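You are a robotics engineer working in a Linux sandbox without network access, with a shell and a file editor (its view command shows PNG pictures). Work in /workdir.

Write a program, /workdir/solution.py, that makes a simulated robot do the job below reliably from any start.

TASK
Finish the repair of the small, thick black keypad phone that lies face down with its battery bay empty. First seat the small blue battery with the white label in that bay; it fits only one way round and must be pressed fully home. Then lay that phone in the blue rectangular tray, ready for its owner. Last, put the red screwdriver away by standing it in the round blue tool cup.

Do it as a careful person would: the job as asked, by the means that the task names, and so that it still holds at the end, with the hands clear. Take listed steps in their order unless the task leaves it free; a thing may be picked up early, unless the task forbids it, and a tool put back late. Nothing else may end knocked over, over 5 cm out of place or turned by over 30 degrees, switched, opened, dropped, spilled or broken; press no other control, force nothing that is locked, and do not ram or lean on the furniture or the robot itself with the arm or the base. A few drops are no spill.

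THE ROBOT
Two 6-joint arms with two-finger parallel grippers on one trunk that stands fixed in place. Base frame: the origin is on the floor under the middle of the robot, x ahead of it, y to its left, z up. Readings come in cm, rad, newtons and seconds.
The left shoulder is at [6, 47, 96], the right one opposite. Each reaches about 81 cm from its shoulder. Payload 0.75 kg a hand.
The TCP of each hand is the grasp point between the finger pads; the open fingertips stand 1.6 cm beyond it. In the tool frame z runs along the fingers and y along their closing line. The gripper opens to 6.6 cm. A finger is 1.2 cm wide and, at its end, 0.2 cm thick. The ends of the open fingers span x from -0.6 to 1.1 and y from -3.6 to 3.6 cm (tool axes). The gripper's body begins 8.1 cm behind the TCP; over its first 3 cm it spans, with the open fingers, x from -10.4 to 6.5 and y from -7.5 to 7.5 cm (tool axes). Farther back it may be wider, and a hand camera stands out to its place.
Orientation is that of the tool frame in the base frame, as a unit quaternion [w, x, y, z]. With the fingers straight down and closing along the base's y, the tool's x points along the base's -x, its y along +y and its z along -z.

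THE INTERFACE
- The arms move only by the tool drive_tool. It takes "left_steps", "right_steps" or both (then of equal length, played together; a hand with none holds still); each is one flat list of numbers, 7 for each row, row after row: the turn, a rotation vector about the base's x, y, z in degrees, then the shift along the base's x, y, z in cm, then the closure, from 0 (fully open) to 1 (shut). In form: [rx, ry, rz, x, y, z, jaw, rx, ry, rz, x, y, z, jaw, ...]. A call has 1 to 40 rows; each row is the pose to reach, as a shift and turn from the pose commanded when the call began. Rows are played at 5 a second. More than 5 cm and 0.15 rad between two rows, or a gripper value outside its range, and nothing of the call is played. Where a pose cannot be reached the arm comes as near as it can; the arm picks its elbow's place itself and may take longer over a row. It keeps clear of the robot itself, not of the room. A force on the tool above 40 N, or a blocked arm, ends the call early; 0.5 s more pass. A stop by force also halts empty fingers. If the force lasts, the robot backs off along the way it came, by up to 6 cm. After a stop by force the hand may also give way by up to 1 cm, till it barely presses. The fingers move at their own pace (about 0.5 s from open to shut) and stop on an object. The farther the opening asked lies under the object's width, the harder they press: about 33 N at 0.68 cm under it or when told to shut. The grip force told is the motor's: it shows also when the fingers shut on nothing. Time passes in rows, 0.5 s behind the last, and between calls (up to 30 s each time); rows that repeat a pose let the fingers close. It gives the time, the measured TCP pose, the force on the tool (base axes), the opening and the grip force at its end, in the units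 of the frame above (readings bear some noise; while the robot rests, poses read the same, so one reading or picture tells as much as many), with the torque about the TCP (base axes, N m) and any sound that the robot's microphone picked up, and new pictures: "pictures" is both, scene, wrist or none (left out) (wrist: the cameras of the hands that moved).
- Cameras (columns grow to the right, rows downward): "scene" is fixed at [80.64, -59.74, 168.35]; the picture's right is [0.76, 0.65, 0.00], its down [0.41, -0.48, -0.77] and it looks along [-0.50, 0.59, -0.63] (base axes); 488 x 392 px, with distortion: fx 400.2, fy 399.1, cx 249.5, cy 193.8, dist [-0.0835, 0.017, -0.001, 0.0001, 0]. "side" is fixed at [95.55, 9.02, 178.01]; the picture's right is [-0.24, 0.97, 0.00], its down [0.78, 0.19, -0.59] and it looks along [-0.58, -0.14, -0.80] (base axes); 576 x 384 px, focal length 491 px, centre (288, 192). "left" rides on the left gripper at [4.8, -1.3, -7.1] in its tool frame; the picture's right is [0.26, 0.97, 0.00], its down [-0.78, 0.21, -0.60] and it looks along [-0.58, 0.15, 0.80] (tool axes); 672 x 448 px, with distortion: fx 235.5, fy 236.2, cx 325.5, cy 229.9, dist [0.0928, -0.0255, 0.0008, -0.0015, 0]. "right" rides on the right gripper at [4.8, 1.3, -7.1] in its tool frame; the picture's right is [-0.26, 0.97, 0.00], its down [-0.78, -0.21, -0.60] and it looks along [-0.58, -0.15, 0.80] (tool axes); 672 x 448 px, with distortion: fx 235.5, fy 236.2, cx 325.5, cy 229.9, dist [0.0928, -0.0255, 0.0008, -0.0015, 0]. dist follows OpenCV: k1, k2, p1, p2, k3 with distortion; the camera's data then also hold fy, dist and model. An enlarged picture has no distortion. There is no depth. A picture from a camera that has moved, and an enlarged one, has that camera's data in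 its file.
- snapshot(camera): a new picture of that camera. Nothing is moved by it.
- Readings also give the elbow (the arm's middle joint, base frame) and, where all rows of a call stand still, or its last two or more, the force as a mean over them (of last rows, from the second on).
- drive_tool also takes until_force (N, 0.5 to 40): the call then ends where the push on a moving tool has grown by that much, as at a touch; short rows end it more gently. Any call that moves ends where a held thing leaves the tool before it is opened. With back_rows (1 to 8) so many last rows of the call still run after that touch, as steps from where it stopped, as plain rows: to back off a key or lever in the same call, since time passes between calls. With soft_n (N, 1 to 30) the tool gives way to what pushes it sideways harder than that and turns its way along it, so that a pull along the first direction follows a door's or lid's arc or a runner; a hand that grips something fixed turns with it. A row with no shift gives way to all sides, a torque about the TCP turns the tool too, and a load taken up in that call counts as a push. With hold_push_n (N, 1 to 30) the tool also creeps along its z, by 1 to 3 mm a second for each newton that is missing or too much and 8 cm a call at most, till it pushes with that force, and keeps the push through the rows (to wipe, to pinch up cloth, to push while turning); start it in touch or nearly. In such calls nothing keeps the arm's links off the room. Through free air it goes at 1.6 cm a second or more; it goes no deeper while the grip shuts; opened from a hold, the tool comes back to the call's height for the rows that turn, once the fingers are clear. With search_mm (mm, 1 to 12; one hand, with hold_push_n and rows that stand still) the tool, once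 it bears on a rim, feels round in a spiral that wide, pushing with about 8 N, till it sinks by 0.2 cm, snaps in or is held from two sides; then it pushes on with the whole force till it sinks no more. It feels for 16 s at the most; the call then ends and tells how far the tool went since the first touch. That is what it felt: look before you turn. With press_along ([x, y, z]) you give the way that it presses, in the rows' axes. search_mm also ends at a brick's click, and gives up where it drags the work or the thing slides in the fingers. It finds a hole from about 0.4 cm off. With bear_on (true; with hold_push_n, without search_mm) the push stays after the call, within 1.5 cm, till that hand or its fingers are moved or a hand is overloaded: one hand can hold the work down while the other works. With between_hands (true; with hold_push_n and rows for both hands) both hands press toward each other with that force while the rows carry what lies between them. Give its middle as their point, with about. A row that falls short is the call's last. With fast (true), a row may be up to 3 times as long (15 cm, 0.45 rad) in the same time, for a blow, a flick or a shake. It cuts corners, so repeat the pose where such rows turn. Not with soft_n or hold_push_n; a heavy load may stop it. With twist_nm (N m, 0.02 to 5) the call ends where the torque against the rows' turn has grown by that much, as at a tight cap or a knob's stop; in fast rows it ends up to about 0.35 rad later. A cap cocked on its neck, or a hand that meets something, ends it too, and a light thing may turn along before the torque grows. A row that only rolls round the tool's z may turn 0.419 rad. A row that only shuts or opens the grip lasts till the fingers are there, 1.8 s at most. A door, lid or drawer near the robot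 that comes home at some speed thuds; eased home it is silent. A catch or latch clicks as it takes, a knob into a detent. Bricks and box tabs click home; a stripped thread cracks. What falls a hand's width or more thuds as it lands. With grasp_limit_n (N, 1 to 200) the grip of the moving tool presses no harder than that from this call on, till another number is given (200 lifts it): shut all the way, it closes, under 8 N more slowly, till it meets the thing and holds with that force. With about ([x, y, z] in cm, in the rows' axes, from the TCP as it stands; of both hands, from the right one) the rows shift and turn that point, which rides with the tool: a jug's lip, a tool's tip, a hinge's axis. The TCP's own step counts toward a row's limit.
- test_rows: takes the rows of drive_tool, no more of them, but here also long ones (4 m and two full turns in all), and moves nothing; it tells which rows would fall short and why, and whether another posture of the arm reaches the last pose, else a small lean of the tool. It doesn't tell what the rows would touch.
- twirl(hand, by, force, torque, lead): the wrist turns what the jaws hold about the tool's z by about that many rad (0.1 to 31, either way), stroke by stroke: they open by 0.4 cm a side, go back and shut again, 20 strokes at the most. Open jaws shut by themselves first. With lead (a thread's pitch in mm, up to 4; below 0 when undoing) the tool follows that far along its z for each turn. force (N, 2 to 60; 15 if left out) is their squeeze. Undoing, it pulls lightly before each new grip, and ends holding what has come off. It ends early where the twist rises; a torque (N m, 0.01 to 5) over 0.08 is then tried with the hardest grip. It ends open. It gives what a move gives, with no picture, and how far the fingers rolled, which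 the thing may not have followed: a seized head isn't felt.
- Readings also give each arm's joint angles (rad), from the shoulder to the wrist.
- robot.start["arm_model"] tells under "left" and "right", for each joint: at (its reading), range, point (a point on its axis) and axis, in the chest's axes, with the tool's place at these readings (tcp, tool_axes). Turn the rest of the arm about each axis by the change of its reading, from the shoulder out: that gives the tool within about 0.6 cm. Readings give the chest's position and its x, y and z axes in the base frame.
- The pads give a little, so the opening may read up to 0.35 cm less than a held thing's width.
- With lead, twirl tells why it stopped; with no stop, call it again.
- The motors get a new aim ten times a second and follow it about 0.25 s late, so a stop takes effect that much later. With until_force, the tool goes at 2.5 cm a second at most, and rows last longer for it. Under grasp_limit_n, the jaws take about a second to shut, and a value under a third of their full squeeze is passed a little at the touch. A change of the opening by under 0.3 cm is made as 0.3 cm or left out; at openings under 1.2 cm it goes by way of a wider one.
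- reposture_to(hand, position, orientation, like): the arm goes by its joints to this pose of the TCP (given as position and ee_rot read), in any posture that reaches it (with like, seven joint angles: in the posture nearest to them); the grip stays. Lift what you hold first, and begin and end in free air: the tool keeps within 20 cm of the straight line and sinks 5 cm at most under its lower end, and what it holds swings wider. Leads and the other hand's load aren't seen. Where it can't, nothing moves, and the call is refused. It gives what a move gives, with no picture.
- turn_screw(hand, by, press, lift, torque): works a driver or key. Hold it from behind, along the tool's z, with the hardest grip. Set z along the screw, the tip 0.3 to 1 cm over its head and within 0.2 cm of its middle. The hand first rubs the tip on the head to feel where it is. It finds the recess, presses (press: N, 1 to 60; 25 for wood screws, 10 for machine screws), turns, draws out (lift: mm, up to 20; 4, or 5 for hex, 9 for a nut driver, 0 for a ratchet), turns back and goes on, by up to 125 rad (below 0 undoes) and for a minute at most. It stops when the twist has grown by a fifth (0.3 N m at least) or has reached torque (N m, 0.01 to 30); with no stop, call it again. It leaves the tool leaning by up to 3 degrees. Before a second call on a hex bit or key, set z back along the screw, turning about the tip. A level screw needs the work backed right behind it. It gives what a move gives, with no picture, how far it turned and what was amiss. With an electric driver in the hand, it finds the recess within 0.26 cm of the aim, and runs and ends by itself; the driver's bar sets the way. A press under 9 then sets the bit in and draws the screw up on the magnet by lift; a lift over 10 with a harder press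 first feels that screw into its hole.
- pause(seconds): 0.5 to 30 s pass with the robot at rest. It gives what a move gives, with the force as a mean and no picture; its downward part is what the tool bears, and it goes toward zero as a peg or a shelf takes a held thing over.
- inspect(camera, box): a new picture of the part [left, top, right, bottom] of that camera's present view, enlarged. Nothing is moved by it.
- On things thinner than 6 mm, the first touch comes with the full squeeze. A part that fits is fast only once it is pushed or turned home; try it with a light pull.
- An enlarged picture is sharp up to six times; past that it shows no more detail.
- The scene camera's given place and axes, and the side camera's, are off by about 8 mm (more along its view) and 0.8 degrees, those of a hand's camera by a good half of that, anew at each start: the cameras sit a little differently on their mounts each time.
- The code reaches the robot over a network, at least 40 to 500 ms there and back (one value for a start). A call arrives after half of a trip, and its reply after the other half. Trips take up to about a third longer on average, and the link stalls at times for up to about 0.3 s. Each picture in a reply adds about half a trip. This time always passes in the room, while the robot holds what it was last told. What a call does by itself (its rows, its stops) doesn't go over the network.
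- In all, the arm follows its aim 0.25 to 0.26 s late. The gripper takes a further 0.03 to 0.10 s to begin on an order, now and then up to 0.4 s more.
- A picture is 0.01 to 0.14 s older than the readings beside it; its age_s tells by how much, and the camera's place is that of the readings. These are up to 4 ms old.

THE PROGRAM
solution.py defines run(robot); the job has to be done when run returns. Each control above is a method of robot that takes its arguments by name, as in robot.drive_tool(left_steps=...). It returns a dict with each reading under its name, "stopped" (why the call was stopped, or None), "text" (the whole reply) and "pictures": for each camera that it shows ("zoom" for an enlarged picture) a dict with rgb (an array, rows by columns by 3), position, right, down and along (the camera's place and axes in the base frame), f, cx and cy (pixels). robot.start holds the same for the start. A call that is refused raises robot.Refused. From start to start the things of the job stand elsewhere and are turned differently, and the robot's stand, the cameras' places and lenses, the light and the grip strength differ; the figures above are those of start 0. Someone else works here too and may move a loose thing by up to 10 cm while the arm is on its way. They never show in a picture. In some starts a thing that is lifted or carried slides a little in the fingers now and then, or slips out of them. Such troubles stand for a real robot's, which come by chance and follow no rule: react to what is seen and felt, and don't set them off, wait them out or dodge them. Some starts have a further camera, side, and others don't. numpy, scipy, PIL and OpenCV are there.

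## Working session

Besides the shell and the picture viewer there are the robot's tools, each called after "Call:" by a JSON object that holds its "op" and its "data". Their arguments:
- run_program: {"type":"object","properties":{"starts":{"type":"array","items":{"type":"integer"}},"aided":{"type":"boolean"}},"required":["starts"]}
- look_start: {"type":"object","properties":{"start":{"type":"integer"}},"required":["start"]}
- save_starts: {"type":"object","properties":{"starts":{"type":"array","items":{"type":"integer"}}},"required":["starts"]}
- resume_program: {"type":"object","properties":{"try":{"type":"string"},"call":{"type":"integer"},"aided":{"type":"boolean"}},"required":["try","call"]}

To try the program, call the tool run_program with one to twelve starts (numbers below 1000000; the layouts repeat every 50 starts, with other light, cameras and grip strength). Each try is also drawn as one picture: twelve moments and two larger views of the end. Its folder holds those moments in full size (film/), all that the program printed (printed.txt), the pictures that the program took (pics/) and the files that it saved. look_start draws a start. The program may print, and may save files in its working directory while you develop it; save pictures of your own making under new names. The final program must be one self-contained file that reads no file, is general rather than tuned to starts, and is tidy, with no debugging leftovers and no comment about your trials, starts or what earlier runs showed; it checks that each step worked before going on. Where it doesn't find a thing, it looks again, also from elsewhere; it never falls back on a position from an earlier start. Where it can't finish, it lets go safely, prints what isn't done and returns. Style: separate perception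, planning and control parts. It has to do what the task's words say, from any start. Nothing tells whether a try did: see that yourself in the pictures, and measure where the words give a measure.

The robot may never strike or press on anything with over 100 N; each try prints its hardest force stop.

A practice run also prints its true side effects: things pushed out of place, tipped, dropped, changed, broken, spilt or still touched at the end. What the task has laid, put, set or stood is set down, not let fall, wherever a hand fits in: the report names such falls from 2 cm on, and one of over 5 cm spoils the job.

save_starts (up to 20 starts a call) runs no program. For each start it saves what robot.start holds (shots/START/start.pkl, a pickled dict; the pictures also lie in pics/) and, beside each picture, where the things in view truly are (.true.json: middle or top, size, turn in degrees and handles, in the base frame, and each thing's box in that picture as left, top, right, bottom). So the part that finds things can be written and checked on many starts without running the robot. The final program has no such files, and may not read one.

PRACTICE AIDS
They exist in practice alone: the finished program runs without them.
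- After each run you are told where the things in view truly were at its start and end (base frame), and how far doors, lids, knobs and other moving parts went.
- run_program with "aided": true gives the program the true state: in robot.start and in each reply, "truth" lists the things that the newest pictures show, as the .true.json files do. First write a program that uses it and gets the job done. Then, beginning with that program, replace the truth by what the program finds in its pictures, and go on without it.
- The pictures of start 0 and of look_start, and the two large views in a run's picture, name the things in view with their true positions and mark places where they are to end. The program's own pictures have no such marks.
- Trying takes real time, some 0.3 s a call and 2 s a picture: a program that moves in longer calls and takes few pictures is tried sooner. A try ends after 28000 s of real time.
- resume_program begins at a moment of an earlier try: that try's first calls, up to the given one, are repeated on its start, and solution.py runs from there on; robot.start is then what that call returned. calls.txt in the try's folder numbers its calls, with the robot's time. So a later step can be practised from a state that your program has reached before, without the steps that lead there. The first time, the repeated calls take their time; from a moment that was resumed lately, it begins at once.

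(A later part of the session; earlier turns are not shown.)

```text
18: direct 5.4 detour 3.2 [r 0.7 y-0.2 t-18 to (32,-2,-105)] bat[r 0.3 y0.0 t0] pho[l 2.0 y-0.2 t-12] | direct 1.9 detour 2.2 scr[l 1.9 y-3.8 t-18] tool 65 7s
19: direct 4.1 detour 2.7 [r 0.3 y-0.2 t0 to (31,-2,0)] bat[r 0.3 y0.0 t0] pho[l 1.9 y-0.2 t12] | direct 2.3 detour 2.7 scr[l 2.3 y-3.8 t18] tool 65 7s
20: direct 3.5 detour 3.5 bat[r 0.4 y0.0 t0] pho[l 3.1 y-0.2 t18] | direct 1.6 detour 1.9 scr[l 1.6 y-3.8 t24] tool 59 7s
21: direct 5.6 detour 3.3 [r 0.4 y-0.2 t-6 to (33,-4,-165)] bat[r 0.4 y0.0 t0] pho[l 2.3 y-0.2 t12] | direct 4.8 detour 4.1 scr[l 4.8 y-4.4 t-6] tool 77 6s
22: direct 9.3 detour 3.2 [r 0.4 y-0.2 t12 to (31,-3,-165)] bat[r 0.4 y0.0 t0] pho[l 1.9 y-0.2 t12] | direct inf detour 4.0 [l 1.2 y-3.8 t30 to (35,3,-60)] scr[l 2.4 y-4.4 t-12] tool 78 6s
23: direct 3.0 detour 2.9 bat[r 1.0 y0.0 t18] pho[l 2.0 y-0.2 t12] | direct 1.6 detour 2.1 scr[l 1.6 y-3.8 t-24] tool 59 5s
24: direct 6.4 detour 4.2 [r 0.4 y-0.2 t-6 to (30,-8,-165)] bat[r 0.4 y0.0 t0] pho[l 2.9 y-0.2 t18] | direct 3.1 detour 2.0 scr[l 3.1 y-3.8 t6] tool 82 7s
25: direct 8.5 detour 3.0 [r 0.4 y-0.2 t0 to (28,-4,45)] bat[r 0.4 y0.0 t0] pho[l 1.9 y-0.2 t12] | direct 2.5 detour 3.9 scr[l 2.5 y-4.4 t36] tool 54 6s
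26: direct 8.3 detour 4.4 [r 0.4 y-0.2 t0 to (35,-6,-135)] bat[r 0.4 y0.0 t0] pho[l 3.4 y-0.2 t18] | direct 1.7 detour 2.0 scr[l 1.7 y-3.8 t-18] tool 65 6s
27: direct inf detour 3.6 [l 0.9 y-0.2 t6 to (32,1,-15)] bat[r 0.6 y0.0 t12] pho[l 1.8 y-0.2 t-6] | direct 2.6 detour 2.2 scr[l 2.6 y-4.4 t0] tool 76 6s
28: direct 2.4 detour 2.6 bat[r 0.3 y0.0 t0] pho[l 2.1 y-0.2 t-12] | direct 2.1 detour 2.0 scr[l 2.1 y-3.8 t-6] tool 70 7s
29: direct inf detour 3.0 [l 0.5 y-0.2 t12 to (32,-3,-165)] bat[r 0.4 y0.0 t0] pho[l 2.0 y-0.2 t12] | direct 2.1 detour 2.5 scr[l 2.1 y-3.8 t-12] tool 71 6s
30: direct 8.3 detour 2.7 [r 0.3 y-0.2 t0 to (30,-2,-15)] bat[r 0.3 y0.0 t0] pho[l 1.9 y-0.2 t-12] | direct 3.8 detour 4.4 scr[l 3.8 y-3.8 t30] tool 60 6s
31: direct inf detour 3.0 [l 0.6 y-0.2 t12 to (31,-2,0)] bat[r 0.4 y0.0 t0] pho[l 1.9 y-0.2 t12] | direct 6.0 detour 6.0 scr[l 6.0 y-2.8 t-24] tool 66 5s
32: direct 8.6 detour 4.2 [r 0.5 y-0.2 t12 to (39,-2,0)] bat[r 0.6 y0.0 t12] pho[l 3.0 y-0.2 t-18] | direct 2.2 detour 2.9 scr[l 2.2 y-3.8 t-18] tool 65 6s
33: direct 8.3 detour 3.0 [r 0.4 y-0.2 t0 to (26,-5,15)] bat[r 0.3 y0.0 t0] pho[l 2.0 y-0.2 t12] | direct 7.5 detour 5.0 [l 0.9 y-3.8 t30 to (38,1,15)] scr[r 4.0 y-4.4 t-18] tool 86 7s
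34: direct 8.9 detour 3.2 [r 0.7 y-0.2 t24 to (32,1,-45)] bat[r 0.4 y0.0 t6] pho[l 1.8 y-0.2 t-6] | direct 2.0 detour 2.3 scr[l 2.0 y-4.4 t-6] tool 77 6s
35: direct 8.3 detour 3.2 [r 0.5 y-0.2 t6 to (33,-1,15)] bat[r 0.4 y0.0 t6] pho[l 1.9 y-0.2 t12] | direct inf detour 2.5 [r 0.6 y-3.8 t24 to (41,3,-75)] scr[l 1.6 y-3.8 t-24] tool 59 6s
36: direct 12.0 detour 8.3 [r 2.4 y-0.2 t-24 to (43,-2,0)] bat[r 1.1 y0.0 t18] pho[l 4.4 y-0.2 t-24] | direct 3.4 detour 2.8 scr[l 3.4 y-3.8 t6] tool 82 6s
37: direct 4.1 detour 2.9 [r 0.4 y-0.2 t0 to (32,-2,-15)] bat[r 0.3 y0.0 t0] pho[l 1.9 y-0.2 t-12] | direct inf detour 5.1 [l 2.6 y-2.8 t36 to (44,12,-45)] scr[l 2.1 y-4.4 t-12] tool 78 7s
38: direct 3.7 detour 2.9 bat[r 1.7 y0.0 t12] pho[l 2.0 y-0.2 t-12] | direct inf detour 2.4 [l 0.6 y-3.8 t24 to (40,9,-60)] scr[l 1.6 y-3.8 t-18] tool 65 7s
39: direct 4.6 detour 3.6 bat[r 0.7 y0.0 t12] pho[r 3.9 y-0.2 t24] | direct 1.7 detour 2.1 scr[l 1.7 y-3.8 t-18] tool 65 6s
40: direct inf detour 3.9 [l 1.2 y-0.2 t30 to (34,0,-15)] bat[r 0.4 y0.0 t6] pho[l 1.9 y-0.2 t-12] | direct 5.7 detour 5.6 scr[l 5.7 y-4.4 t0] tool 83 6s
41: direct 4.7 detour 2.9 [r 0.3 y-0.2 t0 to (29,-4,-135)] bat[r 0.3 y0.0 t0] pho[l 2.0 y-0.2 t12] | direct 3.1 detour 2.2 scr[l 3.1 y-4.4 t6] tool 82 7s
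42: direct 7.3 detour 3.9 [r 0.4 y-0.2 t0 to (30,-8,-150)] bat[r 0.4 y0.0 t0] pho[l 2.9 y-0.2 t18] | direct inf detour 3.3 [l 1.2 y-3.8 t30 to (34,-6,30)] scr[r 1.6 y-3.8 t-18] tool 65 7s
43: direct 4.8 detour 4.6 bat[r 0.5 y0.0 t0] pho[l 4.4 y-0.2 t30] | direct 2.3 detour 2.4 scr[l 2.3 y-4.4 t-12] tool 78 6s
44: direct 5.1 detour 3.2 [l 0.7 y-0.2 t-18 to (33,0,-15)] bat[r 0.4 y0.0 t6] pho[l 1.9 y-0.2 t-12] | direct 2.5 detour 2.3 scr[l 2.5 y-4.4 t0] tool 76 6s
45: direct 5.7 detour 2.7 [r 0.3 y-0.2 t0 to (27,-5,-15)] bat[r 0.3 y0.0 t0] pho[l 2.0 y-0.2 t-12] | direct 3.9 detour 4.5 scr[r 3.9 y-4.4 t36] tool 68 5s
46: direct 6.2 detour 2.7 [l 0.3 y-0.2 t6 to (29,-1,-135)] bat[r 0.3 y0.0 t0] pho[l 1.9 y-0.2 t6] | direct 1.7 detour 1.9 scr[l 1.7 y-3.8 t-18] tool 65 6s
47: direct inf detour 5.6 [r 1.7 y-0.2 t36 to (36,-5,-135)] bat[r 0.6 y0.0 t-6] pho[l 2.9 y-0.2 t18] | direct 3.3 detour 2.5 scr[l 3.3 y-3.8 t0] tool 76 6s
48: direct 8.6 detour 2.9 [r 0.4 y-0.2 t0 to (30,-2,-15)] bat[r 0.3 y0.0 t0] pho[l 1.9 y-0.2 t-12] | direct 1.8 detour 2.6 scr[l 1.8 y-3.8 t-24] tool 59 5s
49: direct 9.0 detour 6.1 [r 0.4 y-0.2 t6 to (33,-12,-165)] bat[r 0.4 y0.0 t0] pho[l 4.6 y-0.2 t30] | direct 1.7 detour 1.9 scr[r 1.7 y-3.8 t-18] tool 65 7s
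```

```bash
cd /workdir; ls; wc -l src/*.py solution.py; ls runs 2>/dev/null | tail -30; cat dev/build.sh; cat dev/rep.py; cat dev/lg.sh
```

```text
__pycache__
dev
pics
runs
shots
solution.py
src
start0
    93 src/p1_geometry.py
   600 src/p2_perception.py
   402 src/p3_planning.py
   302 src/p4_control.py
   412 src/p5_job.py
  1879 solution.py
  3688 total
004_start0
005_start4
006_start8
007_start10
007_start8
007_start9
008_start10
009_start8
009_start9
010_start11
011_start16
012_start16
013_start16
014_start8
015_start1
015_start12
015_start13
015_start2
015_start3
015_start5
015_start6
015_start7
#!/bin/sh
# usage: build.sh [extra dev files]
cd /workdir; cat src/p*.py "$@" > solution.py; python -m py_compile solution.py
# rep.py RUNPREFIX : setbacks and key figures per run
import glob,sys,re,itertools
for run in sorted(glob.glob('/workdir/runs/%s*'%sys.argv[1]),key=lambda r:(r.split('/')[-1][:3],int(r.split('start')[1].split('_')[0]))):
    try: L=open(run+'/log.txt').read().split('\n')
    except OSError: continue
    ev=[(l.split()[1],l.split('>>> ')[1].replace('setback: ','').replace('the ','').replace(' with its battery','+')[:44]) for l in L if '>>>' in l]
    out=['%s %s%s'%(g[0][0].split('.')[0],k if not k.startswith('Done') else 'DONE',' x%d'%len(g) if len(g)>1 else '') for k,g in ((k,list(g)) for k,g in itertools.groupby(ev,key=lambda e:e[1]))]
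    print(run.split('/')[-1],'fails',sum('FAIL' in l for l in L),'|','; '.join(out),'| CRASH' if any('Traceback' in l for l in L) else '')
#!/bin/sh
# lg.sh RUN from to [all]
if [ -n "$4" ]; then P='zzzz'; else P='settle\|lean\|viewpoint\|slide\|watch \[\]'; fi
grep -v "$P" /workdir/runs/$1/log.txt | awk -v a=$2 -v b=$3 '$2>=a && $2<=b' | sed 's/(the readings are.*//; s/; the commanded.*//; s/  */ /g; s/ with its battery/+/g' | cut -c1-170
```

```bash
cd /workdir; cat src/p5_job.py
```

```text
# ---------------------------------------------------------------- control: handling things

class Worker:
    """Finds, picks up and sets down things with the two arms."""

    def __init__(self, robot):
        self.arms = [Arm(robot, side) for side in ("left", "right")]
        self.lookout = Lookout(robot)
        self.things = self.lookout.things
        self.ground = None
        self.dropped = {}

    def holder(self, shape):
        return next((arm for arm in self.arms if arm.hand.load is shape), None)

    def park(self, arm):
        """Take an empty hand up and aside, out of the cameras' and the other arm's way."""
        target = shift(25, 0.87 * arm.kinematics.shoulder[1], COUNTER_Z + 23) @ turn("y", np.pi)
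        if not arm.hand.load and gap(arm.pose, target)[0] > 4:
            arm.travel(target, self.things)

    def engage(self, arm):
        """Make an empty hand ready for work."""
        for other in self.arms:
            if other is not arm:
                self.park(other)
        arm.set_opening(FULL_OPENING)

    def survey(self, shapes):
        """Calibrate the hands' cameras, find the things, and note the free ground that they mark out."""
        for arm in self.arms:
            self.park(arm)
            for sideways in (0, 6, -6):
                arm.settle(shift(y=sideways) @ arm.pose, 2.0)
                if arm.calibrate():
                    break
        self.find([shape for shape in shapes if shape not in self.things])
        self.ground = np.vstack([apply(pose, shape.corners)[:, :2] for shape, pose in without(self.things, CUP).items()])

    def find(self, shapes):
        """Find things anywhere: with the fixed cameras, again with the hands aside, then with the hands' cameras."""
        missing = self.lookout.find(shapes)
        if missing:
            for arm in self.arms:
                if arm.hand.load:
                    self.put_down(arm)
                self.park(arm)
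            missing = self.lookout.find(missing)
        for arm, (x, y) in itertools.product(self.arms, ((32, 0.6), (32, 0.2), (42, 0.3), (44, 0.65))):
            if missing:
                self.engage(arm)
                arm.travel(shift(x, y * arm.kinematics.shoulder[1], COUNTER_Z + 20) @ turn("y", np.pi - 0.2), self.things)
                missing = [shape for shape in missing if not self.lookout.look_around(arm, shape, self.lookout.area)]
        if missing:
            raise Setback("cannot find the " + " and the ".join(shape.name for shape in missing))

    def find_dropped(self):
        """Find what has slipped out of a hand, and take a close look at it if it doesn't lie flat."""
        for shape, arm in list(self.dropped.items()):
            if not self.lookout.look_around(arm, shape, around(self.things[shape], 13)):
                self.find([shape])
            del self.dropped[shape]
            if not lies_flat(shape, self.things[shape]):
                self.visit(shape)

    def visit(self, shape):
        """Look at a thing from above with whichever hand gets there best; gives that arm."""
        pose = self.things[shape]
        top = shift(*pose[:2, 3], apply(pose, shape.corners)[:, 2].max() + 1.0) @ turn("z", yaw_of(pose))
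        arm, tool = self.reach(top, np.radians(np.arange(0, 360, 30)), without(self.things, shape))
        self.examine(arm, shape, inverse(pose) @ tool, 1.0, 1.5)
        return arm

    def reach(self, pose, yaws, things):
        """An arm, made ready, and its tool pose for bringing the fingertips to a pose."""
        plan = plan_touch(self.arms, pose, yaws, things)
        if plan is None:
            raise Setback("no hand gets there")
        self.engage(plan[0])
        return plan

    def examine(self, arm, shape, work, doubt, lowest):
        """Look at a thing from near a tool pose given in its frame; if need be from farther off, then everywhere."""
        for farther in (0, 1, 2):
            shown = {self.lookout.look_of(thing): self.things[thing] for thing in self.stack(shape)}
            pose = viewpoint(arm, shown, self.things[shape] @ work, self.things, doubt + farther, lowest + 2 * farther)
            if pose is not None:
                arm.travel(pose, self.things)
                unseen = self.sight(arm, shape, min(2 * doubt + farther, 2.0))
                if not unseen:
                    return
                if self.lookout.find_again(unseen):
                    raise Setback(f"the {unseen.name} has moved")
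        self.find(self.stack(shape))
        raise Setback(f"the {shape.name} cannot be seen from near")

    def stack(self, shape):
        return [*supports_of(shape, self.things[shape], self.things), shape]

    def sight(self, arm, shape, doubt):
        """Sight a thing and what it lies on from where the hand is; gives the first that isn't seen, or None."""
        for thing in self.stack(shape):
            before = self.things[thing]
            if not (self.lookout.look(arm, thing, doubt) or self.lookout.look_around(arm, thing, around(before, 13))):
                return thing
            if has_moved(thing, self.things[thing], before):
                raise Setback(f"the {thing.name} has moved")
        return None

    def follow(self, arm, shape):
        """Sight a thing anew during close work."""
        if self.sight(arm, shape, 0.3):
            raise Setback(f"the {shape.name} is lost from sight")

    def check_grip(self, arm):
        """Measure how the load lies in the hand. One that isn't recognised there is put down."""
        if not self.lookout.measure_grip(arm):
            self.rise(arm, 1.0)
            if not self.lookout.measure_grip(arm):
                load = arm.hand.load
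                self.put_down(arm)
                self.dropped[load] = arm
                raise Setback(f"the {load.name} has shifted in the fingers")

    def rise(self, arm, height):
        arm.slide(shift(z=height) @ arm.pose)

    def watch_tall_things(self):
        moved = self.lookout.watch([CUP, TRAY])
        if moved:
            raise Setback(f"the {moved[0].name} has moved")

    def plan(self, shape, destination, arms=None, former=None):
        plan = plan_transfer(arms or self.arms, shape, destination, self.things, former)
        if plan is None:
            raise Setback(f"no grip brings the {shape.name} there")
        return plan

    def pick_up(self, shape, destination):
        """Grip a thing in a way that also reaches the destination, and lift it."""
        handling, plan = HANDLING[shape], self.plan(shape, destination)
        arm, over = plan.arm, np.ptp(shape.corners[:, 2]) + 0.4
        self.engage(arm)
        self.examine(arm, shape, plan.hold, 2.0, over + 2.5)
        self.watch_tall_things()
        hold = self.plan(shape, destination, [arm], plan).hold
        arm.set_opening(max(handling.opening, 4.5))
        self.examine(arm, shape, hold, 0.4, over)
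        arm.set_opening(handling.opening)
        arm.settle(self.things[shape] @ shift(z=over) @ hold, 0.25)
        arm.settle(self.things[shape] @ hold)
        if shape is not SCREWDRIVER:
            self.follow(arm, shape)
            arm.settle(self.things[shape] @ hold, 0.13)
        arm.set_opening(0.0)
        if abs(arm.hand.opening - handling.width + 0.1) > 0.45:
            raise Setback(f"the grip missed the {shape.name}")
        arm.hand.load, arm.hand.grip = shape, inverse(arm.pose) @ self.lookout.take(shape)
        self.rise(arm, 2.0)
        self.check_grip(arm)

    def let_go(self, arm, spare):
        """Open the fingers by so much, and note where the load is."""
        load, pose = arm.hand.load, arm.pose @ arm.hand.grip
        arm.hand.load = None
        arm.set_opening(HANDLING[load].width + spare)
        self.lookout.put(load, pose)

    def put_on_counter(self, arm, spot):
        shape = arm.hand.load
        arm.travel(shift(z=2.0) @ spot @ inverse(arm.hand.grip), self.things)
        self.lookout.measure_grip(arm)
        arm.settle(shift(z=0.6) @ spot @ inverse(arm.hand.grip), 0.3)
        arm.settle(shift(z=0.05) @ spot @ inverse(arm.hand.grip), 0.2)
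        self.let_go(arm, 1.4)
        self.lookout.put(shape, laid_flat(shape, self.things[shape]))
        self.rise(arm, 3.0)

    def put_down(self, arm):
        """Lay a hand's load on the nearest free spot."""
        spot = nearest_spot(arm, self.things, self.ground)
        if spot is None:
            raise Setback(f"no free spot for the {arm.hand.load.name}")
        self.put_on_counter(arm, spot)

    def move_within_reach(self, shape):
        """Bring a thing to a better spot first, if what is to be done with it is hard or impossible where it lies."""
        direct = onward_cost(self.arms, shape, self.things)
        if direct > 4.5:
            spot, cost = plan_detour(self.arms, shape, self.things, self.ground)
            if cost + 1.0 < direct:
                self.pick_up(shape, on_counter(spot))
                self.put_on_counter(self.holder(shape), spot)

    def drop_useless_grip(self, shape):
        arm = self.holder(shape)
        if arm and plan_transfer([arm], shape, DESTINATIONS[shape], self.things) is None:
            self.put_down(arm)

    def take(self, shape):
        """The arm that holds a thing so that it reaches its destination; the thing is picked up or gripped anew if need be."""
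        self.drop_useless_grip(shape)
        if not self.holder(shape):
            self.move_within_reach(shape)
            self.pick_up(shape, DESTINATIONS[shape])
        return self.holder(shape)

    def recover(self):
        """After a setback: note what has slipped out of a hand, and take the hands off the things."""
        for arm in self.arms:
            load = arm.hand.load
            if load and arm.hand.opening < 0.5 * HANDLING[load].width:
                self.lookout.put(load, laid_flat(load, arm.pose @ arm.hand.grip))
                arm.hand.load, self.dropped[load] = None, arm
            if not arm.hand.load and arm.jaw == 1.0 and arm.hand.opening > 0.5:
                arm.set_opening(min(arm.hand.opening + 1.0, FULL_OPENING))
            for _ in range(4):
                if height_of(arm.pose, arm.hand) < 2.0 or clearance(arm.pose, Hand(FULL_OPENING), self.things) < 0.3:
                    self.rise(arm, 2.5)
            if arm in self.dropped.values():
                arm.set_opening(FULL_OPENING)


# ---------------------------------------------------------------- the job

class Repair:
    """The three steps. Each starts from whatever state it finds and returns only once its result has been seen."""

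    def __init__(self, robot):
        self.worker = Worker(robot)
        self.lookout, self.things = self.worker.lookout, self.worker.things

    def survey(self):
        self.worker.survey((BATTERY, PHONE, TRAY, CUP, SCREWDRIVER))

    def seat_battery(self):
        worker = self.worker
        if worker.holder(PHONE):
            worker.put_down(worker.holder(PHONE))
        worker.find_dropped()
        worker.drop_useless_grip(BATTERY)
        if worker.holder(BATTERY):
            self.lay_in_bay(worker.holder(BATTERY))
        elif BATTERY not in riders_of(PHONE, self.things):
            worker.move_within_reach(PHONE)
            self.lay_in_bay(worker.take(BATTERY))
        elif not in_bay(against_seat(self.things)):
            if len(grips_of(BATTERY, self.things)[0]):
                self.lay_in_bay(worker.take(BATTERY))
            else:
                self.slide_into_bay()
        self.press_home()
        self.lookout.take(BATTERY)
        self.lookout.put(LOADED_PHONE, self.lookout.take(PHONE))

    def lay_in_bay(self, arm):
        worker = self.worker

        def over_bay(rise):
            """The tool's pose with the battery over its seat and the fingertips so far over the rim."""
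            tool = self.things[PHONE] @ PHONE.seat @ inverse(arm.hand.grip)
            return shift(z=PHONE.rim + rise - height_of(tool, Hand(arm.hand.opening))) @ tool

        worker.examine(arm, PHONE, PHONE.seat @ inverse(arm.hand.grip), 1.0, 2.2)
        worker.plan(BATTERY, IN_BAY)
        worker.check_grip(arm)
        worker.examine(arm, PHONE, PHONE.seat @ inverse(arm.hand.grip), 0.3, 1.5)
        arm.settle(over_bay(0.7), 0.2)
        for rise in (0.5, 0.12, 0.12, 0.12):
            arm.settle(over_bay(rise))
            worker.check_grip(arm)
            worker.follow(arm, PHONE)
            distance, angle = gap(arm.pose, over_bay(0.12))
            if distance + 3 * angle < 0.13:
                break
        if apart(arm.pose, over_bay(0.12)) > 0.2:
            raise Setback("the battery cannot be brought over the bay")
        worker.let_go(arm, 1.2)
        self.lookout.put(BATTERY, self.things[PHONE] @ PHONE.seat)
        worker.rise(arm, 2.0)

    def slide_into_bay(self):
        """Cage a battery that hangs on the bay's side between the fingertips, and slide it to the middle."""
        worker = self.worker
        x, y = against_seat(self.things)[:2, 3]
        middle = self.things[PHONE] @ PHONE.seat @ shift(0, y, PHONE.rim + 0.12 - PHONE.seat[2, 3])
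        arm, tool = worker.reach(middle, (np.pi / 2, -np.pi / 2), without(self.things, PHONE, BATTERY))
        hold = inverse(self.things[PHONE]) @ tool
        worker.examine(arm, BATTERY, inverse(self.things[BATTERY]) @ tool, 0.5, 1.5)
        for rise in (1.2, 0):
            arm.settle(self.things[PHONE] @ shift(x, 0, rise) @ hold, 0.15)
        arm.set_opening(HANDLING[BATTERY].width + 0.2)
        arm.settle(self.things[PHONE] @ hold)
        arm.set_opening(HANDLING[BATTERY].opening)
        self.lookout.put(BATTERY, self.things[PHONE] @ PHONE.seat @ shift(y=y))
        worker.rise(arm, 2.0)

    def press_home(self):
        """Press the battery's middle with the fingertips, harder each time, until it is seen to be home."""
        worker = self.worker
        top = self.things[PHONE] @ PHONE.seat @ shift(z=BATTERY.top + 0.1)
        arm, tool = worker.reach(top, np.radians(np.arange(0, 360, 30)), without(self.things, PHONE, BATTERY))
        hold = inverse(self.things[PHONE]) @ tool

        def measure():
            arm.set_opening(FULL_OPENING)
            worker.examine(arm, BATTERY, inverse(self.things[BATTERY]) @ self.things[PHONE] @ hold, 0.6, 2.0)
            if not in_bay(against_seat(self.things)):
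                raise Setback("the battery lies askew")
            return against_seat(self.things)

        before = measure()
        for force in (8, 16, 24, 30):
            arm.set_opening(1.0)
            arm.settle(shift(z=0.4) @ self.things[PHONE] @ hold, 0.2)
            arm.press(force)
            worker.rise(arm, 2.0)
            if is_home(measure(), before, any(arm.snap_heard for arm in worker.arms)):
                return
        raise Setback("the battery does not go home")

    def lay_phone(self):
        worker = self.worker
        worker.find_dropped()
        if worker.holder(LOADED_PHONE) or not in_tray(self.things):
            self.lower_into_tray(worker.take(LOADED_PHONE))
        worker.visit(LOADED_PHONE)
        if not in_tray(self.things):
            raise Setback("the phone does not lie in the tray")

    def lower_into_tray(self, arm):
        worker = self.worker
        for doubt, lowest in ((0.8, IN_TRAY.rise + 0.3), (0.3, IN_TRAY.rise)):
            goal = worker.plan(LOADED_PHONE, IN_TRAY).goal
            worker.examine(arm, TRAY, goal @ inverse(arm.hand.grip), doubt, lowest)
            worker.check_grip(arm)
        tool = self.things[TRAY] @ goal @ inverse(arm.hand.grip)
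        arm.settle(shift(z=IN_TRAY.rise - 0.3) @ tool, 0.2)
        arm.settle(shift(z=2.0) @ tool, 0.3)
        arm.settle(shift(z=0.1) @ tool, 0.2)
        worker.let_go(arm, 0.5)
        worker.rise(arm, IN_TRAY.rise + 0.5)

    def stand_screwdriver(self):
        worker = self.worker
        beside_cup = SCREWDRIVER in worker.dropped and apart(self.things[SCREWDRIVER], self.things[CUP]) < 9
        if beside_cup and self.seen_in_cup(worker.dropped[SCREWDRIVER]):
            return
        worker.find_dropped()
        arm = worker.take(SCREWDRIVER)
        self.lower_into_cup(arm)
        if not self.seen_in_cup(arm):
            raise Setback("the screwdriver is not in the cup")

    def lower_into_cup(self, arm):
        worker = self.worker
        goal = worker.plan(SCREWDRIVER, IN_CUP).goal
        worker.examine(arm, CUP, goal @ inverse(arm.hand.grip), 1.0, 2.0)
        worker.check_grip(arm)
        goal = self.things[CUP] @ worker.plan(SCREWDRIVER, IN_CUP).goal
        arm.travel(shift(z=IN_CUP.rise) @ goal @ inverse(arm.hand.grip), self.things)
        worker.watch_tall_things()
        self.lookout.measure_grip(arm)
        for rise, tolerance in ((IN_CUP.rise, 0.5), (2.0, 0.5), (0.0, 0.3)):
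            arm.settle(shift(z=rise) @ goal @ inverse(arm.hand.grip), tolerance)
        worker.let_go(arm, 3.0)
        worker.dropped[SCREWDRIVER] = arm
        arm.slide(shift(z=1.5) @ arm.pose @ shift(z=-6))

    def seen_in_cup(self, arm):
        arm.set_opening(FULL_OPENING)
        self.worker.examine(arm, CUP, inverse(self.things[CUP]) @ arm.pose, 1.0, 1.0)
        return red_in_cup(arm.view(apply(self.things[CUP], CUP.corners), 1.0), self.things[CUP]) > 0.8

    def clear_hands(self):
        for arm in self.worker.arms:
            if arm.hand.load:
                self.worker.put_down(arm)
            self.worker.park(arm)


def persist(robot, worker, step, attempts):
    """Run a step, and again after each setback; gives the last setback if it never succeeds."""
    trouble = None
    for _ in range(attempts):
        try:
            if trouble:
                worker.recover()
            step()
            return None
        except (Setback, robot.Refused) as setback:
            print("setback:", setback)
            trouble = setback
    return trouble


def run(robot):
    repair = Repair(robot)
    steps = [("finding the things", repair.survey, 2), ("seating the battery", repair.seat_battery, 10),
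             ("laying the phone in the tray", repair.lay_phone, 10),
             ("standing the screwdriver in the cup", repair.stand_screwdriver, 10)]
    for index, (name, step, attempts) in enumerate(steps):
        trouble = persist(robot, repair.worker, step, attempts)
        if trouble:
            print("Not done:", ", ".join(name for name, _, _ in steps[index:]) + ";", trouble)
            break
    else:
        print("Done: the battery is home, the phone lies in the tray and the screwdriver stands in the cup.")
    if persist(robot, repair.worker, repair.clear_hands, 3):
        print("Not done: taking the hands clear.")
```

```bash
cd /workdir; cat src/p4_control.py; cat dev/tail.py
```

```text
# ---------------------------------------------------------------- control: the arms

class Setback(Exception):
    """Something went wrong that a fresh attempt may put right."""


class Arm:
    """One arm with its gripper and camera.

    The readings are off by a lean and an offset that change slowly with the posture. They are
    measured against things that lie flat, and `pose` and all targets are free of them.
    """
    play = np.array([2.5, 19, 5, 1, 2, 2]) * 1e-3

    def __init__(self, robot, side):
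        self.robot, self.side = robot, side
        self.kinematics = Kinematics(robot.start, side)
        self.lean, self.offset, self.mount = np.eye(3), np.zeros(3), np.eye(4)
        self.hand, self.jaw, self.snap_heard = Hand(), 0.0, False
        self.note(robot.start)
        self.first_picture, self.first_reading = robot.start["pictures"][side], self.reading

    def note(self, reply):
        w, x, y, z = reply[self.side + "_ee_rot"]
        self.reading = pose_of(Rotation.from_quat([x, y, z, w]).as_matrix(), reply[self.side + "_position"])
        self.hand.opening = float(reply[self.side + "_opening"])

    @property
    def pose(self):
        return pose_of(self.lean @ self.reading[:3, :3], self.reading[:3, 3] + self.offset)

    def as_read(self, pose):
        return pose_of(self.lean.T @ pose[:3, :3], pose[:3, 3] - self.offset)

    def strain(self, poses, slack=1.0):
        return self.kinematics.strain(poses, slack)

    def levelled(self, seen, yaw=None):
        """The turn about the tool that makes a pose level, and gives it this yaw if given; and the pose so turned."""
        rotation = rotation_by(unit(np.cross(seen[:3, 2], (0, 0, 1))) * tilt_of(seen))
        if yaw is not None:
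            rotation = rotation_by((0, 0, yaw - yaw_of(rotation @ seen[:3, :3]))) @ rotation
        tool = self.pose[:3, 3]
        return rotation, pose_of(rotation @ seen[:3, :3], tool + rotation @ (seen[:3, 3] - tool))

    def drive(self, readings, **options):
        """Play a row for each of these poses, given as they would be read."""
        base, reply = self.reading, None
        for first in range(0, len(readings), 40):
            chunk = readings[first:first + 40]
            rows = [[*np.degrees(rotation_vector(pose @ inverse(base))), *(pose - base)[:3, 3], self.jaw] for pose in chunk]
            reply = self.robot.drive_tool(**{self.side + "_steps": np.ravel(rows).tolist()}, **options)
            self.note(reply)
            self.snap_heard |= any(sound in reply["text"].partition("heard:")[2] for sound in ("snap", "click"))
            base = chunk[-1]
            if reply["stopped"]:
                break
        return reply

    def rows(self, corners, stride):
        """Poses that lead through the corners, each joint pushed through its play and let off at the end."""
        joints, points = self.kinematics.joints(self.reading), []
        for corner in corners:
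            target = self.kinematics.joints(self.as_read(corner))
            target[2] = max(target[2], 0.5)
            change = target - joints
            span = max(np.abs(change[:3]) @ (60, 60, 45) + np.abs(change[3:5]).sum() * 20, np.abs(change[5]) * 28)
            if span < 0.02:
                continue
            push = np.clip(change / 0.002, -1, 1) * self.play
            points += [point + push for point in [joints, *between(joints, target, int(span / stride) + 1), target]]
            joints = target
        poses = [self.reading]
        for pose in map(self.kinematics.forward, points + [joints]):
            distance, angle = gap(poses[-1], pose)
            count = int(max(distance / 4.8, angle / 0.145)) + 1
            poses += [blend(poses[-1], pose, (step + 1) / count) for step in range(count)]
        return poses[1:]

    def move(self, *corners, stride=4.0):
        reply = self.drive(self.rows(corners, stride))
        if self.hand.load and self.hand.opening < 0.5 * HANDLING[self.hand.load].width:
            raise Setback(f"the {self.hand.load.name} slipped out of the fingers")
        if reply["stopped"]:
            raise Setback(f"the {self.side} arm was stopped: {reply['stopped']}")

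    def slide(self, target, stride=1.5):
        """Move along a straight line."""
        count = int(gap(self.pose, target)[0] / 5) + 1
        self.move(*(blend(self.pose, target, (step + 1) / count) for step in range(count)), stride=stride)

    def settle(self, target, tolerance=0.1):
        """Move straight to a near target, and correct until the reading is within the tolerance."""
        for _ in range(4):
            distance, angle = gap(self.pose, target)
            if distance + 4 * angle < tolerance:
                break
            self.slide(target)

    def travel(self, target, things):
        corners = route(self.kinematics, self.pose, target, self.hand, things)
        if corners is None:
            raise Setback(f"the {self.side} hand has no clear way")
        self.move(*corners, stride=3.0 if self.hand.load else 4.0)

    def set_opening(self, opening):
        self.jaw = float(np.clip(1 - opening / FULL_OPENING, 0, 1))
        self.drive([self.reading] * 2)

    def press(self, force):
        """Press straight down for some seconds."""
        self.drive([self.reading] * 15, hold_push_n=force, press_along=[0, 0, -1])

    def eye(self):
        """The hand's camera in the tool frame, with the fingers and the load marked as hidden."""
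        view = View(self.first_picture, self.mount @ inverse(self.first_reading))
        for hull in self.hand.hulls():
            view.hide(hull)
        return view

    def calibrate(self):
        """Find how the camera sits on its mount, from the open fingers before two backgrounds."""
        first = View(self.first_picture, inverse(self.first_reading))
        sighting = find_fingers([first, View(zoom(self.robot, self.side, first, FINGERS.corners, 1.0), inverse(self.reading))])
        self.mount = inverse(sighting.pose)
        return sighting.support > 0.5

    def view(self, points=None, margin=0.0):
        """A new picture with the fingers marked as hidden, enlarged around some points if these are given."""
        if points is None:
            picture = self.robot.snapshot(camera=self.side)["pictures"][self.side]
        else:
            picture = zoom(self.robot, self.side, self.eye(), apply(inverse(self.pose), points), margin)
        view = View(picture, self.pose @ self.mount @ inverse(self.reading))
        for hull in finger_hulls(self.hand.opening):
            view.hide(apply(self.pose, hull))
        return view


def zoom(robot, camera, view, points, margin):
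    """An enlarged picture of what a camera's view shows of some points and a margin around them."""
    pixels, pad = view.project(points), margin * view.scale(points)
    low = np.clip(pixels.min(0) - pad, 0, view.size - 60)
    high = np.clip(pixels.max(0) + pad, low + 60, view.size)
    return robot.inspect(camera=camera, box=[int(value) for value in (*low, *high)])["pictures"]["zoom"]


# ---------------------------------------------------------------- control: looking

class FixedCamera:
    """A camera in the room. Its error is measured against the hands' cameras."""

    def __init__(self, robot, name):
        self.robot, self.name = robot, name
        self.error = np.zeros(3)

    def view(self, points=None, margin=0.0):
        correction = shift(*-self.error)
        if points is None:
            return View(self.robot.snapshot(camera=self.name)["pictures"][self.name], correction)
        whole = View(self.robot.start["pictures"][self.name], correction)
        return View(zoom(self.robot, self.name, whole, points, margin), correction)


class Lookout:
    """Keeps the poses of the things that no hand holds, as the cameras show them."""
    area = (22, 72, -44, 48)
    tiles = ((24, 64, -38, 2), (24, 64, -16, 24), (24, 64, 6, 46))

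    def __init__(self, robot):
        self.cameras = [FixedCamera(robot, name) for name in ("side", "scene") if name in robot.start["pictures"]]
        self.things = {}
        self.seen_by = {}

    def put(self, shape, pose, camera=None):
        """Note a thing's pose, and the fixed camera that it stems from. What lies on the thing goes along."""
        self.seen_by.pop(shape, None)
        if camera:
            self.seen_by[shape] = (camera, pose[:3, 3].copy())
            pose = laid_flat(shape, pose) if self.rests(shape, pose, 2.5) else pose
        if shape is CUP:
            pose = shift(*pose[:3, 3])
        if shape in self.things:
            if shape is TRAY and abs(turned(pose, self.things[TRAY])) > np.pi / 2:
                pose = pose @ turn("z", np.pi)
            for rider in riders_of(shape, self.things):
                self.things[rider] = pose @ inverse(self.things[shape]) @ self.things[rider]
        self.things[shape] = pose

    def take(self, shape):
        """Strike a thing off; gives its pose."""
        self.seen_by.pop(shape, None)
        return self.things.pop(shape)

    def rests(self, shape, pose, tolerance):
        """Whether a thing seen at this pose lies on the bare counter."""
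        level = abs(pose[2, 3] - COUNTER_Z - shape.rest_height) < tolerance and tilt_of(pose) < 0.13
        return shape in (TRAY, CUP) or level and not supports_of(shape, pose, self.things)

    def look_of(self, shape):
        return PHONE_BACK if shape is PHONE and riders_of(PHONE, self.things) else shape

    def find(self, shapes):
        """Search the fixed cameras' pictures: where the things last were, whole, and in parts. Gives those not found."""
        missing = list(shapes)
        last = [around(self.things[shape], 14) for shape in shapes if shape in self.things]
        for area, camera in itertools.product((*last, self.area, *self.tiles), self.cameras):
            if missing:
                view = camera.view(None if area is self.area else box(area[:2], area[2:], [COUNTER_Z]))
                missing = [shape for shape in missing if not self.find_in(camera, view, shape, area)]
        return missing

    def find_again(self, shape):
        """Search for a thing with the fixed cameras; tells whether it turns up elsewhere."""
        before = self.things[shape]
        return not self.find([shape]) and has_moved(shape, self.things[shape], before)

    def find_in(self, camera, view, shape, area):
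        pose = self.spot(shape, view, area, camera.view)
        if pose is not None:
            self.put(shape, pose, camera)
        return pose is not None

    def spot(self, shape, view, area, enlarged):
        """Search a view for a thing; gives the first likely pose that an enlarged picture bears out, or None."""
        may_lean = shape in self.things and shape not in (TRAY, CUP)
        for lift in (0.0, 1.4, 3.0) if may_lean else (0.0,):
            for candidate in search(self.look_of(shape), view, area, lift)[:2]:
                if candidate.support > 0.65 * shape.least_support:
                    sighting = recognise(self.look_of(shape), enlarged(apply(candidate.pose, shape.corners), 2.5), candidate.pose, 2.0)
                    if sighting:
                        return sighting.pose
        return None

    def watch(self, shapes):
        """Check with a fixed camera whether tall things still stand where they did; gives those that have moved."""
        moved, unseen = [], list(shapes)
        for camera in self.cameras:
            view = camera.view() if unseen else None
            for shape in list(unseen):
                area = around(self.things[shape], 13)
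                sightings = [sighting for sighting in search(shape, view, area) if convincing(shape, sighting)]
                if sightings:
                    unseen.remove(shape)
                    if apart(sightings[0].pose, self.things[shape]) > 3.0 and self.find_in(camera, view, shape, area):
                        moved.append(shape)
        return moved

    def look(self, arm, shape, doubt):
        """Sight a thing with a hand's camera where it is expected; tells whether it was seen."""
        guess = self.things[shape]
        view = self.covered(arm.view(apply(guess, shape.corners), doubt + 0.4), arm, shape)
        sighting = recognise(self.look_of(shape), view, guess, doubt)
        if sighting:
            self.accept(arm, shape, sighting.pose)
        return sighting is not None

    def look_around(self, arm, shape, area):
        """Search all of a hand camera's picture for a thing; tells whether it was seen."""
        def view(*part):
            return self.covered(arm.view(*part), arm, None)

        pose = self.spot(shape, view(), area, view)
        if pose is not None:
            self.accept(arm, shape, pose)
        return pose is not None

    def covered(self, view, arm, shape):
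        """The view with what the hand's load covers marked as hidden, and what lies on the thing."""
        if arm.hand.load:
            view.hide(apply(arm.pose @ arm.hand.grip, arm.hand.load.corners))
        for rider in riders_of(shape, self.things):
            view.hide(apply(self.things[rider], rider.corners))
        return view

    def measure_grip(self, arm):
        """Measure how the load lies in the hand; tells whether it was seen."""
        load, expected = arm.hand.load, arm.pose @ arm.hand.grip
        sighting = recognise_held(load, arm.view(apply(expected, load.corners), 1.0), expected)
        if sighting:
            arm.hand.grip = inverse(arm.pose) @ sighting.pose
        return sighting is not None

    def accept(self, arm, shape, seen):
        """Note a hand camera's sighting, and learn from it the errors of the arm and of the fixed camera."""
        known = self.things.get(shape)
        camera, position = self.seen_by.get(shape, (None, None))
        unmoved = known is not None and not has_moved(shape, seen, known)
        rotation, level = arm.levelled(seen, yaw_of(known) if unmoved and shape is not CUP else None)
        if tilt_of(seen) < 0.13 and self.rests(shape, level, 0.7):
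            seen = laid_flat(shape, level)
            arm.lean = rotation @ arm.lean
            arm.offset[2] += seen[2, 3] - level[2, 3]
        self.put(shape, seen)
        if camera and unmoved:
            error = position - seen[:3, 3]
            camera.error += error
            for other, (source, position) in list(self.seen_by.items()):
                if source is camera:
                    self.put(other, pose_of(self.things[other][:3, :3], position - error), camera)


import pickle, time, sys, traceback
np.set_printoptions(suppress=True,precision=2,linewidth=170)
LOG=open('log.txt','w'); CLK=[0.0,0]; TRUTH={}
def log(*a): print('%3d %6.1f'%(CLK[1],CLK[0]),*a,file=LOG,flush=True)
NAMES={'battery':'blue battery','phone':'keypad phone','phone with its battery':'keypad phone','tray':'blue parts tray','cup':'blue tool cup','screwdriver':'red screwdriver'}
def P6(p): return np.r_[p[:3,3],np.degrees(rotation_vector(p))]
def terr(shape,p):
    t=TRUTH.get(NAMES[shape.name])
    if not t: return ''
    return 'TRUE err (%.1f %.1f %.1f) foot %.1f'%(p[0,3]-t['centre'][0],p[1,3]-t['centre'][1],(np.degrees(yaw_of(p))-t['yaw']+180)%360-180,t['foot_top_z'][0])
COUNT=[0]
def keep(view,items,tag):
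    COUNT[0]+=1; n='v%03d_%s'%(COUNT[0],tag)
    pickle.dump((cv2.imencode('.png',np.uint8(view.rgb))[1],{k:(v if k!='hidden' else cv2.imencode('.png',v)[1]) for k,v in view.__dict__.items() if k not in('rgb','_images')},[(type(s).__name__,p) for s,p in items],dict(TRUTH)),open(n+'.pkl','wb'))
    return n
class Spy:
    def __init__(s,robot): s.robot=robot; s.start=robot.start; s.Refused=robot.Refused; TRUTH.update({t['name']:t for t in robot.start.get('truth',[])})
    def __getattr__(s,n):
        def f(**kw):
            CLK[1]+=1
            r=getattr(s.robot,n)(**kw); CLK[0]=r.get('clock',CLK[0])
            TRUTH.update({t['name']:t for t in r.get('truth',[])})
            if r.get('stopped'): log('STOPPED',r['stopped'])
            if 'heard:' in r['text']: log('HEARD',r['text'].partition('heard:')[2].split('\n')[0])
            for side in ('left','right'):
                f=r.get(side+'_wrist_force')
                if f is not None and side+'_steps' in kw and abs(f[2])>11: log('FORCE',side,f)
            return r
        return f
def wrap(owner,name,after):
    f=globals()[name] if owner is None else getattr(owner,name)
    def g(*a,**k):
        r=f(*a,**k); after(r,*a,**k); return r
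    if owner is None: globals()[name]=g
    else: setattr(owner,name,g)
def _rec(r,shape,view,guess,doubt):
    n=keep(view,[(shape,r.pose if r else guess),(shape,guess)],type(shape).__name__[:6]+('' if r else '_FAIL'))
    log(n,'doubt',doubt,*(('sup %.2f seen %.2f'%(r.support,r.seen),'delta',P6(inverse(guess)@r.pose),terr(shape,r.pose)) if r else ()))
wrap(None,'recognise',_rec)
def _held(r,shape,view,guess):
    n=keep(view,[(shape,r.pose if r else guess),(shape,guess)],'held'+('' if r else '_FAIL'))
    log(n,*(('sup %.2f seen %.2f'%(r.support,r.seen),'delta',P6(inverse(guess)@r.pose)) if r else ()))
wrap(None,'recognise_held',_held)
wrap(None,'find_fingers',lambda r,v:log('fingers %.2f'%r.support,P6(r.pose)))
wrap(None,'red_in_cup',lambda r,v,c:log(keep(v,[(CUP,c)],'red'),'red',r))
wrap(None,'viewpoint',lambda r,arm,shown,work,*a:log('  viewpoint',[s.name[:7] for s in shown],None if r is None else (r-work)[:3,3]))
wrap(None,'plan_detour',lambda r,*a:log('detour',None if r[0] is None else P6(r[0]),r[1]))
wrap(Lookout,'accept',lambda r,l,arm,*a:log('  lean',arm.side,np.degrees(Rotation.from_matrix(arm.lean).as_rotvec()),'dz %.2f'%arm.offset[2]))
wrap(Arm,'settle',lambda r,arm,t,*a:log('  settle',(arm.pose-t)[:3,3],'%.1f'%np.degrees(gap(arm.pose,t)[1]),'h %.2f'%height_of(arm.pose,arm.hand)))
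wrap(Arm,'travel',lambda r,arm,t,*a:log('  travel',arm.side,t[:3,3],'err',(arm.pose-t)[:3,3],'%.1f'%np.degrees(gap(arm.pose,t)[1]),'q',arm.kinematics.joints(arm.reading)))
wrap(Arm,'set_opening',lambda r,arm,o:log('  GRIP',arm.hand.opening) if o==0 else None)
wrap(Arm,'press',lambda r,arm,f:log('PRESS',f,arm.snap_heard))
wrap(Arm,'slide',lambda r,arm,t,*a:log('    slide',(arm.pose-t)[:3,3],'%.1f'%np.degrees(gap(arm.pose,t)[1])))
wrap(None,'in_bay',lambda r,o:log('BAY',r,P6(o)))
wrap(None,'in_tray',lambda r,t:log('TRAY',r,P6(inverse(t[TRAY])@t[LOADED_PHONE])))
wrap(Lookout,'watch',lambda r,*a:log('  watch',[s.name for s in r]))
wrap(Worker,'let_go',lambda r,*a:log('LET GO'))
wrap(Worker,'plan',lambda r,w,shape,*a:log('PLAN',shape.name,r.arm.side,'cost %.1f'%r.cost,'y %.1f tilt %.0f roll %.0f'%(apply(r.hold,FINGERTIP)[1],-np.degrees(np.arcsin(r.hold[2,0])),np.degrees(np.arcsin(r.hold[2,1]))),'cam %+d'%np.sign(r.hold[1,0]),'goal tilt %.0f'%np.degrees(np.arccos(-(r.goal@r.hold)[2,2]))))
_print=print
def print(*a,**k):
    if not k:
        log('>>>',*a)
        if a[0]!='setback:': _print(*a)
    else: _print(*a,**k)
_run=run
def run(robot):
    try: _run(Spy(robot))
    except Exception: log(traceback.format_exc()); raise
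```

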